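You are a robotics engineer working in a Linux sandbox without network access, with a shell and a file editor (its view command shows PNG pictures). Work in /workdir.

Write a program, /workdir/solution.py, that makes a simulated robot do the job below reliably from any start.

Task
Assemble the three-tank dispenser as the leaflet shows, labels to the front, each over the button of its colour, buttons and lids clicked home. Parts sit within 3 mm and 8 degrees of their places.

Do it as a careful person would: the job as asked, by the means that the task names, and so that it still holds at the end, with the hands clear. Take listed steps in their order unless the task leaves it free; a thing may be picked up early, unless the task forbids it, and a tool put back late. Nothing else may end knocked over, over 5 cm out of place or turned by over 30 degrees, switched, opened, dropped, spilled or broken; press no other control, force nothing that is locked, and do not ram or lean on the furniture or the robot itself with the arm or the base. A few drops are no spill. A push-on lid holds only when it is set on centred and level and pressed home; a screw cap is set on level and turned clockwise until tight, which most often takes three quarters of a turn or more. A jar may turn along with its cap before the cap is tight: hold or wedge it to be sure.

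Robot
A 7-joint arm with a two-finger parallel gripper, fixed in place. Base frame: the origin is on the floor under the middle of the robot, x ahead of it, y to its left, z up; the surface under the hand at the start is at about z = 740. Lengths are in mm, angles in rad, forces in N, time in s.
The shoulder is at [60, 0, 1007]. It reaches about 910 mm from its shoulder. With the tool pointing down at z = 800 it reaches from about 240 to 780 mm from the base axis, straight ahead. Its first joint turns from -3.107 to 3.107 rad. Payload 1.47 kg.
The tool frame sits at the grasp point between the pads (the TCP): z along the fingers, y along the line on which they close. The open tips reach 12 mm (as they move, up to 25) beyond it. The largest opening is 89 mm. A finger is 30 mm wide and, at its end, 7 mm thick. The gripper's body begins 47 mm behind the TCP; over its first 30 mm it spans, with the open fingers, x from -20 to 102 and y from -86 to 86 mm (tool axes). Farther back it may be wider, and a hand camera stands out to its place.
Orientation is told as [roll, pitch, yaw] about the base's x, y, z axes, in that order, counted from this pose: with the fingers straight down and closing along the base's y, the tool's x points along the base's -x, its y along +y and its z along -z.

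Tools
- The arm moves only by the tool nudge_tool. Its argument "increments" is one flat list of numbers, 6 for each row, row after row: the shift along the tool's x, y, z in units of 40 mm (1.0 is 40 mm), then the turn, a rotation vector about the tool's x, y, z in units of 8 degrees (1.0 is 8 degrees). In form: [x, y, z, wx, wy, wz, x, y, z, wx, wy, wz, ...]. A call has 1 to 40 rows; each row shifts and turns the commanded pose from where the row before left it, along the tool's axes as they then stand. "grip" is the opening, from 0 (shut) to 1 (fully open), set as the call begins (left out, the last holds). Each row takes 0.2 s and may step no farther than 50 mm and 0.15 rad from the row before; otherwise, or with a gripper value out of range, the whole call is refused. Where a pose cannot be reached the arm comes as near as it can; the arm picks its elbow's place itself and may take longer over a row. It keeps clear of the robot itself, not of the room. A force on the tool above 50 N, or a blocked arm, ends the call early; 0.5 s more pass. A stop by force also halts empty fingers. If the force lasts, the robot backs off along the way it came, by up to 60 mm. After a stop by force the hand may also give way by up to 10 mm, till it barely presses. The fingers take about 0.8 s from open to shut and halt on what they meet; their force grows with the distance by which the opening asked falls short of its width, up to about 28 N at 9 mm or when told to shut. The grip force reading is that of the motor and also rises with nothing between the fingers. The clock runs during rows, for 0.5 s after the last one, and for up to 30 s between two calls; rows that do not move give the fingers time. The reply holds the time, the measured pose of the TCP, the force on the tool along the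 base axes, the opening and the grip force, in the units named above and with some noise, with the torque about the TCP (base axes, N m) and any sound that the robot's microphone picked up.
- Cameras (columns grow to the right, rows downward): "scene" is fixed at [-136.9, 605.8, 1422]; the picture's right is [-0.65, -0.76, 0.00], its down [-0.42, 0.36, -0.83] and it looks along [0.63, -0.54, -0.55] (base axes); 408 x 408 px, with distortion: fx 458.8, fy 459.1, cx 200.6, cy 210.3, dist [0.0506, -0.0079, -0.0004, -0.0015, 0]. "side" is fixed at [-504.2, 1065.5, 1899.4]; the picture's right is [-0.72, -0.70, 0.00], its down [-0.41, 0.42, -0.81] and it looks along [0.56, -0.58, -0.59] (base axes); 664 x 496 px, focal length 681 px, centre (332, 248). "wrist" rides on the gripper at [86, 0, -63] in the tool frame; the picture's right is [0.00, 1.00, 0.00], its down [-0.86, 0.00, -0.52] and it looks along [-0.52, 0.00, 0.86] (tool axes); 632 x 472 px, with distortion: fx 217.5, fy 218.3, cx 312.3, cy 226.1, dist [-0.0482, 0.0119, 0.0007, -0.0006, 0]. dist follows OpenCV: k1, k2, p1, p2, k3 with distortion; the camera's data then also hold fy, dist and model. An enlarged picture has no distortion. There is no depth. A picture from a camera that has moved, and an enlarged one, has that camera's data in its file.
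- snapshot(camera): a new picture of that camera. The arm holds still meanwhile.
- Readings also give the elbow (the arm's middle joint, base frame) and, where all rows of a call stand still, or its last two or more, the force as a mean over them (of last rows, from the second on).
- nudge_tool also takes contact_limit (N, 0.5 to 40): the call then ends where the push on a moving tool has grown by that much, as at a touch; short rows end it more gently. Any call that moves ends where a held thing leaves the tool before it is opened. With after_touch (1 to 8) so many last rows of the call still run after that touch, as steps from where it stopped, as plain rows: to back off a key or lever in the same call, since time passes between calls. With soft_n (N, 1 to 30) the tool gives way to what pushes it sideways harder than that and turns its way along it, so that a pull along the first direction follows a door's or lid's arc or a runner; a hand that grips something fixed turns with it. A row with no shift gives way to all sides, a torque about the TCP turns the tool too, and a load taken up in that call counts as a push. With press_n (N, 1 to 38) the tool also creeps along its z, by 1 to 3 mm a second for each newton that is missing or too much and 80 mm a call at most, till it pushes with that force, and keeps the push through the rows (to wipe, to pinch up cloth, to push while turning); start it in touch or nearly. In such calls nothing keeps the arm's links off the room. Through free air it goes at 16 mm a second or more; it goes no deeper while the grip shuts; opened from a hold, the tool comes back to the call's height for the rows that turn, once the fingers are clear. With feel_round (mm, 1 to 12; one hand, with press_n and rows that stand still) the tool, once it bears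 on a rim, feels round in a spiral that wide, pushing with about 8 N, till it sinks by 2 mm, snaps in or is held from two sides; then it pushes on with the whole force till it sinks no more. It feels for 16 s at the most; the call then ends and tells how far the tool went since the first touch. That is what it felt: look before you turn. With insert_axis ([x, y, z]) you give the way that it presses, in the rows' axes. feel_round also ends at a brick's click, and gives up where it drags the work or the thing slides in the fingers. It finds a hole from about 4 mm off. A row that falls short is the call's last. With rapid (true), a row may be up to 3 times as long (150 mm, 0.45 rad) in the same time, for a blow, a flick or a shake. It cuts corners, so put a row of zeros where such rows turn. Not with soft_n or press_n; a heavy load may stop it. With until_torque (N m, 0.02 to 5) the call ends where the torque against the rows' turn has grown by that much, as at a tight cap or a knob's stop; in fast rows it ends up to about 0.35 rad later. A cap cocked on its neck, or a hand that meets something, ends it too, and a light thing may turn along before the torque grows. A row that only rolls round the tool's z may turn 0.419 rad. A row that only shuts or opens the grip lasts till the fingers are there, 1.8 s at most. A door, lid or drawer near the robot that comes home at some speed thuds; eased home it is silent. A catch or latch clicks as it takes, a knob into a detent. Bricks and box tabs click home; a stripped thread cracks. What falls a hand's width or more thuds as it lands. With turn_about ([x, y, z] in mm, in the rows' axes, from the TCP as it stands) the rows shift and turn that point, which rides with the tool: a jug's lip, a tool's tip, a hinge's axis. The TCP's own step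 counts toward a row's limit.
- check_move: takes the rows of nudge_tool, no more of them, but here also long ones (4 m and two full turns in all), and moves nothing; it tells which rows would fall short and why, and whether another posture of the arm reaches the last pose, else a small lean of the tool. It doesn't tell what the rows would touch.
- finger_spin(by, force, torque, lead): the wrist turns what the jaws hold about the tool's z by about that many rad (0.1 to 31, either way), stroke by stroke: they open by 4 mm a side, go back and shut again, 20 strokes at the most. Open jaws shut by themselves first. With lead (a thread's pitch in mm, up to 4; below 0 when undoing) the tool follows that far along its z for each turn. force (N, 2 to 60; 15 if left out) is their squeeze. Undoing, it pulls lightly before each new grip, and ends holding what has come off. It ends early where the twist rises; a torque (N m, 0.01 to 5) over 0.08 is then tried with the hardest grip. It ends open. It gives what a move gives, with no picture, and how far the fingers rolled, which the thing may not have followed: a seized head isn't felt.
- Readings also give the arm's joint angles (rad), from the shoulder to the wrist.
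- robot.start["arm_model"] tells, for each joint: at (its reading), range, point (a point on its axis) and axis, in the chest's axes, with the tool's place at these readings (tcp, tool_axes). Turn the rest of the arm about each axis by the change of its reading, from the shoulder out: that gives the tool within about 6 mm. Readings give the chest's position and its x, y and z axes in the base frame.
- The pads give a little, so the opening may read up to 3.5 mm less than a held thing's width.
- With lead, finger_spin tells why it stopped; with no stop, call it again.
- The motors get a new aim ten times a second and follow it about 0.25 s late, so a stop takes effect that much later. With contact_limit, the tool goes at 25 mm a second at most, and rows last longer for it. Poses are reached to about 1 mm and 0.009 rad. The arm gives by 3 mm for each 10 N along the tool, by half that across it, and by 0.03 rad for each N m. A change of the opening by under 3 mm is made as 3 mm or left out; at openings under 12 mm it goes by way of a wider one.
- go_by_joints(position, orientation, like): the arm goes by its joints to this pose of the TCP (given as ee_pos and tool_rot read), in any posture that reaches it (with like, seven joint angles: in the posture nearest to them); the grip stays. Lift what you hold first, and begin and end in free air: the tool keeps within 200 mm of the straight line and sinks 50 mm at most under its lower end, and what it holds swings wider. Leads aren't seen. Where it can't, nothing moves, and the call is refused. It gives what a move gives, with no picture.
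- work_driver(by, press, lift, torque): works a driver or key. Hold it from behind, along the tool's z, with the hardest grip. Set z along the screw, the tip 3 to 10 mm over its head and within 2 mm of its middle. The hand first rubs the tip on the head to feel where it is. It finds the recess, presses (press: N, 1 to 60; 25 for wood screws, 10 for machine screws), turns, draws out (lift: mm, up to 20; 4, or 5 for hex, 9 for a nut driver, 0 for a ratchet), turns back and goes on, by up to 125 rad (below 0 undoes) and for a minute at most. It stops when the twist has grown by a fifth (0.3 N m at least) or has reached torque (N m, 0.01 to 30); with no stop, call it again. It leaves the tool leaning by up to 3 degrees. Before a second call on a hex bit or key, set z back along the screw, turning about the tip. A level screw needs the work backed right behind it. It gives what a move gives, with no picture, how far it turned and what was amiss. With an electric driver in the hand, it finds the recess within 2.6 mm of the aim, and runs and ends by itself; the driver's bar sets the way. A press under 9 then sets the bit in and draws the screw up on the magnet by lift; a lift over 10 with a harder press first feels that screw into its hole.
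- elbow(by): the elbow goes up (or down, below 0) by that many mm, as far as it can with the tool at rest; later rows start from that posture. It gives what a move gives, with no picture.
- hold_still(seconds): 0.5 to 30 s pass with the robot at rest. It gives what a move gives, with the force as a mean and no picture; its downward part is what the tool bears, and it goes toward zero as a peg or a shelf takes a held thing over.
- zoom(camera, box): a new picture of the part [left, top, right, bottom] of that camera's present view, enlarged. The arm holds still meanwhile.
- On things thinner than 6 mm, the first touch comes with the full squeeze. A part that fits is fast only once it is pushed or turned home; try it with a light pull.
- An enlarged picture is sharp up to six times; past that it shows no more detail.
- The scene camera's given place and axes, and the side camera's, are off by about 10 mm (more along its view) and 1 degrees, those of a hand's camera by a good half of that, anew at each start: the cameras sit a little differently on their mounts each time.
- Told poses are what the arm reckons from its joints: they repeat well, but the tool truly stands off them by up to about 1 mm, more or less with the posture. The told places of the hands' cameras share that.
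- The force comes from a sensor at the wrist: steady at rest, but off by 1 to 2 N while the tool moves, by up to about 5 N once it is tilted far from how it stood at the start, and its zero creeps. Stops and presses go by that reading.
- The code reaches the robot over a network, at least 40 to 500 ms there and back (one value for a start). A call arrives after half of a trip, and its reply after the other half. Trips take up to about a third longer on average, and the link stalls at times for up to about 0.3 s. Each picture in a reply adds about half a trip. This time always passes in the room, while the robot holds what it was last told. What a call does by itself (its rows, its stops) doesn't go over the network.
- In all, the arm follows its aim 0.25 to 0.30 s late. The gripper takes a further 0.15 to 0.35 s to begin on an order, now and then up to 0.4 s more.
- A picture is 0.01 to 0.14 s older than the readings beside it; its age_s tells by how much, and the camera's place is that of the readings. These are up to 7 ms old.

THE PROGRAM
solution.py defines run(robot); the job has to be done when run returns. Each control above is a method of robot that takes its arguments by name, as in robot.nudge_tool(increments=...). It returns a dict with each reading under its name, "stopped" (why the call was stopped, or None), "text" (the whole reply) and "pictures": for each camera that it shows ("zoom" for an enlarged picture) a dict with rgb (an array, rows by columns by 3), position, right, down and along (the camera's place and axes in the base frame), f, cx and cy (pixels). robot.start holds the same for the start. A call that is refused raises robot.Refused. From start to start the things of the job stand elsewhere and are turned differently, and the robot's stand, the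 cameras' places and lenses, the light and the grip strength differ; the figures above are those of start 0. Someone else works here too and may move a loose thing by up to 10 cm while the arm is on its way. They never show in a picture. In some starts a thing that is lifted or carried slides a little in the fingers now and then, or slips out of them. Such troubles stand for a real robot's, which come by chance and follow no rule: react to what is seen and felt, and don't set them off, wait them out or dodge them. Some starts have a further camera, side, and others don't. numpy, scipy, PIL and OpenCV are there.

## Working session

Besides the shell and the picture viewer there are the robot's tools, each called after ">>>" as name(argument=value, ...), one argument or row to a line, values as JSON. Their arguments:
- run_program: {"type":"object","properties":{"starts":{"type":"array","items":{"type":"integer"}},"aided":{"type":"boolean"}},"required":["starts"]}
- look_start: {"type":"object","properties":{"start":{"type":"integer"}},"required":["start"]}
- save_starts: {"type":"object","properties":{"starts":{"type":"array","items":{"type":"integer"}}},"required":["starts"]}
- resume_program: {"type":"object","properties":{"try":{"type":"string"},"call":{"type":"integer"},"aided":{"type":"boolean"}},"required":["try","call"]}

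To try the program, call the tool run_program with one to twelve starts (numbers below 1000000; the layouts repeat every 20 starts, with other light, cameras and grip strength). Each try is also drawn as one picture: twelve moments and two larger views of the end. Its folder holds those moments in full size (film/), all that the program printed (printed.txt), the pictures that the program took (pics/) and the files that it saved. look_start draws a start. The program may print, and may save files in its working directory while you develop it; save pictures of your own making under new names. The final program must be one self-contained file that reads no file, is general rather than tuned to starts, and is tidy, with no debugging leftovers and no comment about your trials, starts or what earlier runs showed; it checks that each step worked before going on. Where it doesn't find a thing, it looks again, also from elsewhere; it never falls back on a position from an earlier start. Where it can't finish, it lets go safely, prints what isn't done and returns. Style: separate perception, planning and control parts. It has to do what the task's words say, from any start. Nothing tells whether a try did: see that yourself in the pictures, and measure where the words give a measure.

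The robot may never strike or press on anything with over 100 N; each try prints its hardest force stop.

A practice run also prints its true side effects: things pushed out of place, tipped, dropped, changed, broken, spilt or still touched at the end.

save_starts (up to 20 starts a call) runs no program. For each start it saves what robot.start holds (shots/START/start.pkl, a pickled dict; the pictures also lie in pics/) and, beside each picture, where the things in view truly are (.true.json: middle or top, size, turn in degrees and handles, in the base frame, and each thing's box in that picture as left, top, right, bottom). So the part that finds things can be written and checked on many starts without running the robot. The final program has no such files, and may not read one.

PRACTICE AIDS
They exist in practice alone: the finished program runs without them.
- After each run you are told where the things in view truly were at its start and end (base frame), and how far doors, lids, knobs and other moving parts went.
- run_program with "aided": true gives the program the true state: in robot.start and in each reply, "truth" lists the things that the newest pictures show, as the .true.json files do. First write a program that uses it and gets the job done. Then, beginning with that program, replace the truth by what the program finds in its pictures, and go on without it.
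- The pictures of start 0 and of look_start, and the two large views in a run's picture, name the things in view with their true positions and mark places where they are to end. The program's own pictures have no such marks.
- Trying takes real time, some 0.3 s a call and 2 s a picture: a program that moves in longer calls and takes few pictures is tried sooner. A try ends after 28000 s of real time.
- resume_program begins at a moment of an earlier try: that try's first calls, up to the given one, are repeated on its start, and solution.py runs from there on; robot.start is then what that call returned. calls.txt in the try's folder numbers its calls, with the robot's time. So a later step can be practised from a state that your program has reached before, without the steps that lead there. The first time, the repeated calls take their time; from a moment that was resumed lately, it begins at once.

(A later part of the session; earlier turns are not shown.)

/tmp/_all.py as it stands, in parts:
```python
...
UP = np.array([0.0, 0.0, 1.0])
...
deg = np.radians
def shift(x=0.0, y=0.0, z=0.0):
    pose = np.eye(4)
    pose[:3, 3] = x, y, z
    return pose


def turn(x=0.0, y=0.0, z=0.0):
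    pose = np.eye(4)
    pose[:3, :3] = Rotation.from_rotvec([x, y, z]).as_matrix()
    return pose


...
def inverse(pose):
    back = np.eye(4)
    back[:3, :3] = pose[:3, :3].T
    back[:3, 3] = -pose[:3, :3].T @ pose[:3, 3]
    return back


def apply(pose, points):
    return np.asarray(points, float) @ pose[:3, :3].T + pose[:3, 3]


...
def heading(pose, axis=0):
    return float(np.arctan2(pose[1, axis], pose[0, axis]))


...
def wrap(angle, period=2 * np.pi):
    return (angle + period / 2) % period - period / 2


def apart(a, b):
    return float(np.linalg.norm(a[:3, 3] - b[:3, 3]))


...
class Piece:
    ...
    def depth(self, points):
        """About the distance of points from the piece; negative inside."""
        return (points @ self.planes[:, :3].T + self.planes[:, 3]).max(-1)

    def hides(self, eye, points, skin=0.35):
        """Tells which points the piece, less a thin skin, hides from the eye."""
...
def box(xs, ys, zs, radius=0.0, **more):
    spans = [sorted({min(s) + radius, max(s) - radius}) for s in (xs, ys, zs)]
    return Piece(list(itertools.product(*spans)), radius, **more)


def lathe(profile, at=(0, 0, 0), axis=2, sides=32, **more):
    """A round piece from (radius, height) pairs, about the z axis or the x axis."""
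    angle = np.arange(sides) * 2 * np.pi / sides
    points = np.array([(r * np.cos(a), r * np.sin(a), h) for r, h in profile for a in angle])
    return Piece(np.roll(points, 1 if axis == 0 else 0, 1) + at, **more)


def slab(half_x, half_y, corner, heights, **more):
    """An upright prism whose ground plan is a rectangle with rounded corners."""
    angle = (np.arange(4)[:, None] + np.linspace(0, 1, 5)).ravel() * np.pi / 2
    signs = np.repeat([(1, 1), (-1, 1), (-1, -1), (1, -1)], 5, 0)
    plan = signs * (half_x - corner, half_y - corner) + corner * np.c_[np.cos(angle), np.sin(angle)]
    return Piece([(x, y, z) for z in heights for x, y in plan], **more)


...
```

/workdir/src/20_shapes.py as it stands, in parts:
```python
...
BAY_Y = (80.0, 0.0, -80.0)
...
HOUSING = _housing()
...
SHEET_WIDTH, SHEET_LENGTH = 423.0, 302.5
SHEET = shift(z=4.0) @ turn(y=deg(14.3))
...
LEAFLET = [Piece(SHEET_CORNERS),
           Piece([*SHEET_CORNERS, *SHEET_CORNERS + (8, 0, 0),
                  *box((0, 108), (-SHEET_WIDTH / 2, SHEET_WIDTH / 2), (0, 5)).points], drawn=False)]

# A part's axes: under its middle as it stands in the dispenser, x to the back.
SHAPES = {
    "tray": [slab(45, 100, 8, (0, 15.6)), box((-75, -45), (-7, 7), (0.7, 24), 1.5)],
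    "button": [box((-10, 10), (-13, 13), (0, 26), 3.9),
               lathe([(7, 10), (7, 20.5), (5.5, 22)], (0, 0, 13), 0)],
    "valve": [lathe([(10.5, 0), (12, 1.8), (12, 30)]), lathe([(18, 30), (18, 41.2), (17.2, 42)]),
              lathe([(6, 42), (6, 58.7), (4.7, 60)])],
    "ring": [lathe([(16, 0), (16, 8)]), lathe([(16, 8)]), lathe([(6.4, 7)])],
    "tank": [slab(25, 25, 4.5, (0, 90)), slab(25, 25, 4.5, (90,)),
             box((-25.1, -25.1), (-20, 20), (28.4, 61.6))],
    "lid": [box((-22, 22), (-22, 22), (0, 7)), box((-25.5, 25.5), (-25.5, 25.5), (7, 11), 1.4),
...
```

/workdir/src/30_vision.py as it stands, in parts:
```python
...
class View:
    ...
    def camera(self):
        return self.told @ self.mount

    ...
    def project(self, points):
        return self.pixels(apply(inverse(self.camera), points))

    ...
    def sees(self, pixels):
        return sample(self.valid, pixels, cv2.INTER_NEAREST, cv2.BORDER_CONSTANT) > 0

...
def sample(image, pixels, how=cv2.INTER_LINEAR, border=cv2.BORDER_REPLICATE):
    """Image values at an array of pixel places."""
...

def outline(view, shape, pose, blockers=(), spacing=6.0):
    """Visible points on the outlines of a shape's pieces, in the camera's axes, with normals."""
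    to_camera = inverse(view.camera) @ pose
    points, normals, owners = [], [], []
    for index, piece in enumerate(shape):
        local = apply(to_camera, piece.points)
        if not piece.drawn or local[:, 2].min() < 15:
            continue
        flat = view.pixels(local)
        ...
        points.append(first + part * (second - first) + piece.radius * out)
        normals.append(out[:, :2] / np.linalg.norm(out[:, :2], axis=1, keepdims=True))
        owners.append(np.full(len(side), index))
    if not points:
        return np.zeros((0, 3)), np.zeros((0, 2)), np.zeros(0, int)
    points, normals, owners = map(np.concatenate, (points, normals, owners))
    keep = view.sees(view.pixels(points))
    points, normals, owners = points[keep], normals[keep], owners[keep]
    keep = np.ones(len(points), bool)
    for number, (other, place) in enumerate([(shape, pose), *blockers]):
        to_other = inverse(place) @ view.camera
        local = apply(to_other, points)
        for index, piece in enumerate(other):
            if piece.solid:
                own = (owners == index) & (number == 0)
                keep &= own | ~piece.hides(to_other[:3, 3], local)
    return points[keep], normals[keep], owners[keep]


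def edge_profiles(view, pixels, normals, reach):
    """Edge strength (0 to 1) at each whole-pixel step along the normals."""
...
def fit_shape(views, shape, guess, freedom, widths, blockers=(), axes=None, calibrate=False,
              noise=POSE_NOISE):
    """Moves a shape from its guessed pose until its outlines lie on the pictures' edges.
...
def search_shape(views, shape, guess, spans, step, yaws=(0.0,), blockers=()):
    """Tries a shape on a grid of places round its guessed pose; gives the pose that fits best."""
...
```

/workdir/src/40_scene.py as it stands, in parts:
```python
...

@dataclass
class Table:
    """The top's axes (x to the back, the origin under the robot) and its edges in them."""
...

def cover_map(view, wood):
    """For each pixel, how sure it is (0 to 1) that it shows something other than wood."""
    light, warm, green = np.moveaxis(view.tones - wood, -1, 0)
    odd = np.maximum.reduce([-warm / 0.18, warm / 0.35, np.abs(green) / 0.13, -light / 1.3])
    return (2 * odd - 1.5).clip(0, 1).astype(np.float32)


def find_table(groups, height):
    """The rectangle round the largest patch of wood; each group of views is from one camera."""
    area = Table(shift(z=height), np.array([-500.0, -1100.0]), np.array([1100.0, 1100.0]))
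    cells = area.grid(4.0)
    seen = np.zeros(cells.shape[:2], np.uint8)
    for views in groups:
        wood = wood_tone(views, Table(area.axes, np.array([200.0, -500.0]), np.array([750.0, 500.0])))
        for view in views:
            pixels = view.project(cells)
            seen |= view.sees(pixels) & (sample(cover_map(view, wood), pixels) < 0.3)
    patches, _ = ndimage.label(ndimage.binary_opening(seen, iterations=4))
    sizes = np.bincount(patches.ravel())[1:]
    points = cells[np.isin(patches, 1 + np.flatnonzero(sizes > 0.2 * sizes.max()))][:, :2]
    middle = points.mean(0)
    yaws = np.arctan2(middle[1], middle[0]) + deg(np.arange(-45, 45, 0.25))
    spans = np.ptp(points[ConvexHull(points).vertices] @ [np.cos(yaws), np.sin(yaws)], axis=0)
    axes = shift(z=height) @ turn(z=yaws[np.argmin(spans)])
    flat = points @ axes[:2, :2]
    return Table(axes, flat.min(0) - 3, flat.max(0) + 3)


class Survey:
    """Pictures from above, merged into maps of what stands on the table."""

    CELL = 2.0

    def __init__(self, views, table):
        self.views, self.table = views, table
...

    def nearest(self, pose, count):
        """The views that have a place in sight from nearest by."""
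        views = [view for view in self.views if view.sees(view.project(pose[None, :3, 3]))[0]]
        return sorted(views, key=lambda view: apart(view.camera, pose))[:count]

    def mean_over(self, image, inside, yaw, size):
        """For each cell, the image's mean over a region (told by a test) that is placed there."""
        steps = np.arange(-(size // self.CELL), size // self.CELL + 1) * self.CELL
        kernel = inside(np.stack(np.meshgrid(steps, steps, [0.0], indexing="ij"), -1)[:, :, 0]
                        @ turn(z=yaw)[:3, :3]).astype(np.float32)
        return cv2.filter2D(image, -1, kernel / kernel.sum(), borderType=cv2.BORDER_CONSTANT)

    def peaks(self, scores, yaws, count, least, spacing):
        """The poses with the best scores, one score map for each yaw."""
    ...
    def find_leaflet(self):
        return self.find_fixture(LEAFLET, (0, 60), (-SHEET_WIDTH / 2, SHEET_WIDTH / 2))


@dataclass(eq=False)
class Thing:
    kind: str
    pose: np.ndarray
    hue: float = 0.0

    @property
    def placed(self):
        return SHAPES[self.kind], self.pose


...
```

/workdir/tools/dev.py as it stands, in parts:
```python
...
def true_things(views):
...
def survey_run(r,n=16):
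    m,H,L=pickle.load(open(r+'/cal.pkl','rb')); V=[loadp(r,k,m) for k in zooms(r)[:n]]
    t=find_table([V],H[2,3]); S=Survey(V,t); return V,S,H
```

View /workdir/view/a.png

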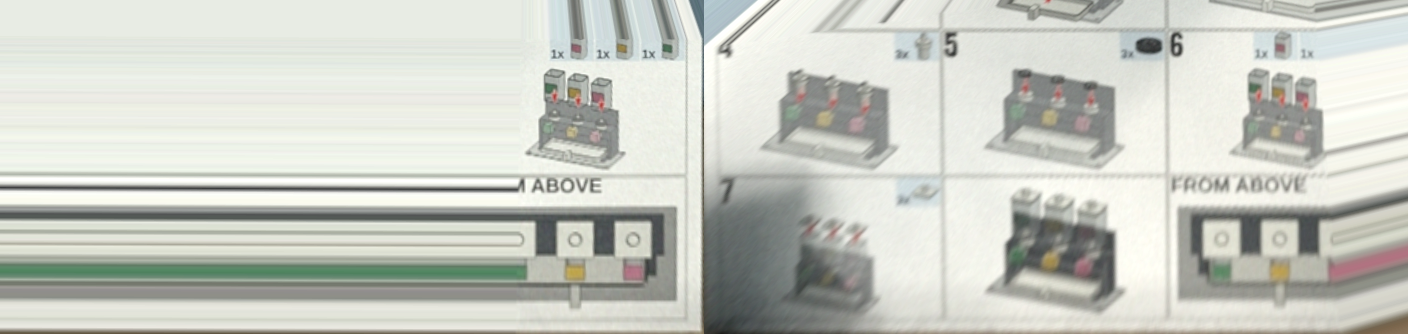

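```bash
cd /workdir; python3 - <<'EOF'
s=open('src/30_vision.py').read()
s=s.replace('''def outline(view, shape''','''def hidden(view, points, blockers):
    """Tells which points (base frame) lie behind any of the placed shapes."""
    behind = np.zeros(len(points), bool)
    for shape, pose in blockers:
        back = inverse(pose)
        eye, local = apply(back, view.camera[:3, 3]), apply(back, points)
        for piece in shape:
            if piece.solid:
                behind |= piece.hides(eye, local)
    return behind


def outline(view, shape''')
a=s.index("    keep = np.ones(len(points), bool)\n    for number"); b=s.index("    return points[keep], normals[keep], owners[keep]\n\n\ndef edge_prof")
s=s[:a]+'''    placed = apply(view.camera, points)
    keep = ~hidden(view, placed, blockers)
    for index, piece in enumerate(shape):
        keep &= (owners == index) | ~hidden(view, placed, [([piece], pose)])
'''+s[b:]
open('src/30_vision.py','w').write(s)
s=open('src/20_shapes.py').read()
s=s.replace("lathe([(6.4, 7)])]","lathe([(6.9, 8)])]")
s=s.replace('''"tank": [slab(25, 25, 4.5, (0, 90)), slab(25, 25, 4.5, (90,)),
             box((-25.1, -25.1), (-20, 20), (28.4, 61.6))],''','''"tank": [slab(25, 25, 4.5, (0, 90)), slab(25, 25, 4.5, (90,)), LABEL],''')
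s=s.replace("# A part's axes","LABEL = box((-25.1, -25.1), (-20, 20), (28.4, 61.6))\n\n# A part's axes")
s+='''

# The turn about its upright axis that leaves a part's shape as it is.
SYMMETRY = {"tray": 2 * np.pi, "button": 2 * np.pi, "tank": 2 * np.pi, "lid": np.pi / 2, "valve": 0, "ring": 0}
'''
open('src/20_shapes.py','w').write(s)
s=open('src/40_scene.py').read()
a=s.index("def cover_map"); b=s.index("def find_table")
s=s[:a]+'''def cover_map(view, wood):
    """For each pixel, how sure it is (0 to 1) that it shows something other than wood."""
    light, warm, green = np.moveaxis(view.tones - wood, -1, 0)
    warm = warm - 0.15 * light.clip(-0.8, 0)
    odd = np.maximum.reduce([-warm / 0.16, warm / 0.3, np.abs(green) / 0.08, -light / 1.3])
    cover = (2 * odd - 1.5).clip(0, 1).astype(np.float32)
    return cv2.morphologyEx(cover, cv2.MORPH_CLOSE, np.ones((4, 4)), anchor=(-1, -1))


def colour(tones, wood):
    """How far tones lie from grey and from wood, and their hues."""
    warm, green = tones[..., 1] - wood[1] + 0.45, tones[..., 2] - wood[2] + 0.03
    return np.hypot(green, 0.4 * (warm - warm.clip(-0.2, 0.55))), np.arctan2(green, 0.6 * warm)


def main_hue(strength, hue):
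    return float(np.angle((strength ** 3 * np.exp(1j * hue)).sum()))


def tones_on(views, points, blockers):
    """What the views show at those of the points that they have in sight."""
    tones = [np.zeros((0, 3))]
    for view in views:
        pixels = view.project(points)
        tones.append(sample(view.tones, pixels)[view.sees(pixels) & ~hidden(view, points, blockers)])
    return np.concatenate(tones)


def inner_points(shape):
    return np.concatenate([piece.points + part * (piece.points.mean(0) - piece.points)
                           for piece in shape if piece.solid for part in (0.2, 0.35, 0.5)])


'''+s[b:]
s=s.replace("np.ones((4, 4)), anchor=(-1, -1))","np.ones((3, 3)), iterations=2)")
s=s.replace('''    def nearest(self, pose, count):
        """The views that have a place in sight from nearest by."""
        views = [view for view in self.views if view.sees(view.project(pose[None, :3, 3]))[0]]
''','''    def nearest(self, pose, count, blockers=()):
        """The views that have a place in sight from nearest by."""
        point = pose[None, :3, 3] + 8 * UP
        views = [view for view in self.views
                 if view.sees(view.project(point))[0] and not hidden(view, point, blockers)[0]]
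''')
a=s.index("@dataclass(eq=False)\nclass Thing"); b=s.index("@dataclass\nclass Scene")
thing=s[a:b]; s=s[:a].rstrip()+'''

    def read_leaflet(self, leaflet, blockers):
        """The hues of the three bays, left to right, from the leaflet's view from above."""
        sheet = leaflet @ SHEET
        ys, zs = np.arange(-70, -SHEET_WIDTH / 2 + 6, -0.7), np.arange(10, 85, 0.7)
        points = apply(sheet, np.stack(np.meshgrid([-1.0], ys, zs, indexing="ij"), -1).reshape(-1, 3))
        middle = shift(*points.mean(0)) @ sheet @ shift(*-inverse(sheet)[:3, :3] @ sheet[:3, 3])
        tones = np.tile(self.wood, (len(points), 1))
        for view in sorted(self.views, key=lambda view: -(inverse(middle) @ view.camera)[0, 3]
                           / apart(middle, view.camera) ** 2):
            pixels = view.project(points)
            clear = view.sees(pixels) & ~hidden(view, points, blockers)
            tones[clear] = sample(view.tones, pixels)[clear]
        strength, hue = colour(tones.reshape(len(ys), len(zs), 3), self.wood)
        patches, count = ndimage.label(ndimage.binary_opening(strength > 0.12, iterations=3))
        if count != len(BAY_Y):
            return None
        return [main_hue(strength[patches == k], hue[patches == k]) for k in range(1, count + 1)]

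    def footprint(self, placed, height, grow=0.0):
        """Marks the cells that placed shapes fill at this height."""
        mask = np.zeros(self.cells.shape[:2], bool)
        for shape, pose in placed:
            reach = max(np.linalg.norm(piece.points, axis=1).max() for piece in shape) + grow + 5
            near = np.linalg.norm(self.cells - pose[:3, 3], axis=2) < reach
            mask[near] |= depth_in(shape, apply(inverse(pose), self.cells[near] + height * UP)) < grow
        return mask

    def find_parts(self, wanted, fixed):
        """Finds up to the wanted number of each kind, the larger kinds first."""
        things = []
        for kind, height, step in SEARCH_ORDER:
            shape, known = SHAPES[kind], fixed + [thing.placed for thing in things]
            layer = self.layer(height) * ~self.footprint(known, 2.0, 2.0) * ~self.footprint(known, height, 2.0)
            yaws = np.arange(0, np.pi / 2 if kind == "tank" else SYMMETRY[kind] or step, step)
            size = max(np.linalg.norm(piece.points[:, :2], axis=1).max() for piece in shape) + 12

            def within(low, high):
                return lambda p: np.abs(depth_in(shape, p + height * UP) - (low + high) / 2) < (high - low) / 2
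            scores = [self.mean_over(layer, within(-14, -0.5), yaw, size)
                      - 0.7 * self.mean_over(layer, within(3, 9), yaw, size) for yaw in yaws]
            found = [examine(self.nearest(pose, 4, known), kind, pose, self.wood, known, 6.0, step)
                     for pose, _ in self.peaks(scores, yaws, 12 if wanted[kind] else 0, 0.35, 24)]
            taken = []
            for thing in sorted(filter(None, found), key=lambda thing: -thing.match):
                inner = apply(thing.pose, inner_points(shape))
                if len(taken) < wanted[kind] and all(
                        depth_in(other, apply(inverse(pose), inner)).min() > 0
                        for other, pose in known + [other.placed for other in taken]):
                    taken.append(thing)
            things += taken
        return things


# Each kind, the height at which its footprint is looked for, and the step between the turns tried.
SEARCH_ORDER = (("tray", 6.0, deg(5)), ("tank", 8.0, deg(15)), ("lid", 8.0, deg(15)),
                ("valve", 36.0, 1.0), ("button", 13.0, deg(20)), ("ring", 4.0, 1.0))


def depth_in(shape, points):
    return np.min([piece.depth(points) for piece in shape if piece.solid], 0)


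'''+thing.replace("    hue: float = 0.0\n","    hue: float = 0.0\n    match: float = 0.0\n")+'''def label_side(views, pose, wood, blockers):
    """Turns a tank's pose so that its label is where the colour shows. Gives the hue too."""
    grid = np.array([(-25.0, y, z) for y in np.linspace(-17, 17, 9) for z in (31, 34, 37, 53, 56, 59)])
    poses = [pose @ turn(z=k * np.pi / 2) for k in range(4)]
    looks = [colour(tones_on(views, apply(side, grid), blockers), wood) for side in poses]
    best = np.argmax([(strength - 0.04).clip(0, 0.1).sum() / (len(strength) + 5) for strength, _ in looks])
    return poses[best], main_hue(*looks[best])


def examine(views, kind, guess, wood, blockers, span, swing):
    """The part of this kind that the views show near a guessed pose, or None."""
    if not views:
        return None
    shape = [piece for piece in SHAPES[kind] if piece is not LABEL]
    yaws = np.arange(-0.7 * swing, 0.7 * swing + 0.01, deg(2 if kind == "tray" else 7)) if SYMMETRY[kind] else [0]
    if kind in ("tank", "button"):
        yaws = np.arange(0, np.pi / 2, deg(6)) if kind == "tank" else np.r_[yaws, yaws + np.pi]
    pose = search_shape(views, shape, guess, (span, span, 0), 2.0, yaws, blockers)
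    freedom = (4, 4, 0, 0, 0, 0.15 if SYMMETRY[kind] else 0)
    fit = fit_shape(views, shape, pose, freedom, (2, 1.5, 1, 1, 0.7), blockers)
    thing = Thing(kind, fit.pose, match=fit.match)
    tones = tones_on(views, apply(fit.pose, inner_points(shape[:1] if kind == "button" else shape)), blockers)
    if len(tones) < 10:
        return None
    strength, hue = colour(tones, wood)
    light, filled = np.median(tones[:, 0]) - wood[0], cover_of(tones, wood).mean()
    thing.notes = (round(fit.match, 2), round(float(filled), 2), round(float(light), 2), round(float(np.median(strength)), 2))
    DEBUG.append(thing)
    if (fit.match < (0.25 if kind == "tank" else 0.45) or filled < 0.7
            or (np.median(strength) > 0.13) != (kind == "button") or (kind == "ring" and light > -0.4)):
        return None
    if kind == "button":
        thing.hue = main_hue(strength, hue)
    if kind == "tank":
        thing.pose, thing.hue = label_side(views, fit.pose, wood, blockers)
    return thing

DEBUG = []

'''+s[b:]
a=s.index("def cover_map"); b=s.index("def colour(")
s=s[:a]+'''def cover_of(tones, wood):
    """How sure it is (0 to 1) that tones belong to something other than wood, lit or in shade."""
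    light, warm, green = np.moveaxis(tones - wood, -1, 0)
    warm = warm - 0.15 * light.clip(-0.8, 0)
    odd = np.maximum.reduce([-warm / 0.16, warm / 0.3, np.abs(green) / 0.08, -light / 1.3])
    return (2 * odd - 1.5).clip(0, 1).astype(np.float32)


def cover_map(view, wood):
    return cv2.morphologyEx(cover_of(view.tones, wood), cv2.MORPH_CLOSE, np.ones((5, 5)))


'''+s[b:]
s=s.replace("middle = shift(*points.mean(0)) @ sheet @ shift(*-inverse(sheet)[:3, :3] @ sheet[:3, 3])","middle = sheet @ shift(0, ys.mean(), zs.mean())")
open('src/40_scene.py','w').write(s)
EOF
cat > tools/det.py <<'EOF'
import sys; sys.path.insert(0,'/workdir/tools')
from dev import *
import time
def check(r,V,S,H,verbose=False):
    t0=time.time(); L=S.find_leaflet(); T=true_things(V); DEBUG.clear()
    fixed=[(HOUSING,H),(LEAFLET,L)]
    F=S.find_parts({k:1 if k=='tray' else 3 for k in SHAPES},fixed)
    hues=S.read_leaflet(L,[fixed[0]]+[t.placed for t in F])
    print(r,len(F),'of',len(T),'leaflet',hues and np.degrees(hues).round(),round(time.time()-t0,1))
    worst={}
    for t in T:
        c=[f for f in F if f.kind==t.kind and apart(f.pose,t.pose)<12]
        if not c: print('  MISSED',t.name,t.pose[:3,3],[(d.kind,d.notes) for d in DEBUG if apart(d.pose,t.pose)<20]); continue
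        f=c[0]; dy=np.degrees(wrap(heading(f.pose)-heading(t.pose),SYMMETRY[t.kind] or 1e-9)); d=np.linalg.norm((f.pose-t.pose)[:2,3])
        if d>2.5 or abs(dy)>4: print('  OFF',t.name,round(d,1),round(dy,1),f.notes)
        worst.setdefault(t.kind,[]).append((f.notes,t.name[0]+str(round(np.degrees(f.hue))) if t.kind in('tank','button') else ''))
    for f in F:
        if not [t for t in T if f.kind==t.kind and apart(f.pose,t.pose)<12]: print('  FALSE',f.kind,f.pose[:3,3],f.notes)
    if verbose:
        for k,v in worst.items(): print('  ',k,np.min([x[0] for x in v],0),np.max([x[0] for x in v],0),' '.join(x[1] for x in v))
        print('   rejected/unused',[(d.kind,)+tuple(map(float,d.notes)) for d in DEBUG if d not in F and d.notes[0]>0.35 and d.notes[1]>0.6])
if __name__=='__main__':
    for r in sys.argv[1:]: check(r,*survey_run(r),True)
EOF
python3 tools/det.py runs/013_start*
```

```text
runs/013_start1 16 of 16 leaflet [ 96.  24. -56.] 13.9
   tray [0.85 1.   0.6  0.01] [0.85 1.   0.6  0.01] 
   valve [ 0.8  1.  -0.2  0. ] [0.84 1.   0.46 0.01]   
   ring [ 0.87  1.   -0.9   0.02] [ 0.89  1.   -0.64  0.02]   
   tank [0.81 0.91 0.06 0.  ] [0.87 1.   0.14 0.01] g95 y24 p-54
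   button [ 0.85  1.   -0.14  0.31] [0.89 1.   0.14 0.35] g107 y27 p-64
   lid [0.75 1.   0.5  0.  ] [0.86 1.   0.53 0.  ]   
   rejected/unused [('tray', 0.54, 0.88, 0.52, 0.01), ('tray', 0.51, 0.83, 0.54, 0.01), ('tray', 0.44, 0.66, 0.32, 0.01), ('lid', 0.4, 0.91, 0.29, 0.0)]
runs/013_start12 16 of 16 leaflet [ 92.  21. -52.] 13.4
  OFF seal ring 2.8 -0.0 (np.float64(0.82), 1.0, -0.78, 0.02)
  OFF seal ring 2.8 0.0 (np.float64(0.78), 1.0, -0.72, 0.02)
  OFF pink label tank 2.7 0.9 (np.float64(0.63), 0.99, 0.09, 0.0)
   tray [0.79 1.   0.62 0.01] [0.79 1.   0.62 0.01] 
   valve [ 0.77  1.   -0.17  0.  ] [0.83 1.   0.43 0.01]   
   ring [ 0.78  1.   -0.78  0.02] [ 0.82  1.   -0.7   0.02]   
   tank [0.63 0.93 0.08 0.  ] [0.76 1.   0.11 0.  ] g87 y24 p-44
   button [ 0.86  1.   -0.18  0.31] [0.92 1.   0.15 0.34] g108 y27 p-64
   lid [0.73 1.   0.45 0.  ] [0.77 1.   0.53 0.01]   
   rejected/unused [('tray', 0.5, 0.84, 0.57, 0.01), ('tray', 0.53, 0.83, 0.55, 0.01), ('tray', 0.44, 0.71, 0.31, 0.01), ('lid', 0.36, 0.93, 0.44, 0.0)]
runs/013_start7 16 of 16 leaflet [ 95.  22. -54.] 14.1
   tray [0.85 1.   0.62 0.01] [0.85 1.   0.62 0.01] 
   valve [0.8  1.   0.39 0.  ] [0.87 1.   0.44 0.  ]   
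   ring [ 0.83  1.   -1.1   0.01] [ 0.9   1.   -0.68  0.02]   
   tank [0.76 0.96 0.06 0.  ] [0.81 1.   0.19 0.01] g88 y26 p-58
   button [ 0.91  1.   -0.16  0.31] [0.94 1.   0.11 0.35] g109 y27 p-65
   lid [0.78 1.   0.46 0.  ] [0.8 1.  0.5 0. ]   
   rejected/unused [('tray', 0.46, 0.84, 0.49, 0.01), ('tray', 0.54, 0.89, 0.54, 0.01), ('tray', 0.42, 0.63, 0.3, 0.01), ('lid', 0.36, 0.93, 0.45, 0.0)]
runs/013_start9 16 of 16 leaflet [ 99.  24. -57.] 14.3
   tray [0.83 1.   0.64 0.01] [0.83 1.   0.64 0.01] 
   valve [0.8  1.   0.02 0.  ] [0.84 1.   0.45 0.  ]   
   ring [ 0.82  1.   -0.88  0.02] [ 0.87  1.   -0.69  0.02]   
   tank [0.78 0.92 0.02 0.  ] [0.84 1.   0.13 0.01] g75 y22 p-47
   button [ 0.89  0.99 -0.13  0.31] [0.91 1.   0.22 0.34] g108 y27 p-64
   lid [0.76 1.   0.5  0.  ] [0.85 1.   0.54 0.01]   
   rejected/unused [('tray', 0.55, 0.8, 0.58, 0.01), ('tray', 0.51, 0.82, 0.61, 0.01), ('tray', 0.43, 0.63, 0.5, 0.01), ('tank', 0.67, 0.95, -1.52, 0.01), ('tank', 0.68, 0.93, -1.54, 0.01), ('lid', 0.45, 0.94, -1.14, 0.01), ('lid', 0.44, 0.92, 0.46, 0.0), ('lid', 0.37, 0.7, -0.01, 0.01), ('lid', 0.41, 0.92, 0.39, 0.0), ('button', 0.53, 0.63, -1.13, 0.02), ('button', 0.4, 0.92, -0.88, 0.02), ('ring', 0.37, 0.95, -1.09, 0.01), ('ring', 0.38, 0.66, -1.24, 0.02)]
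```

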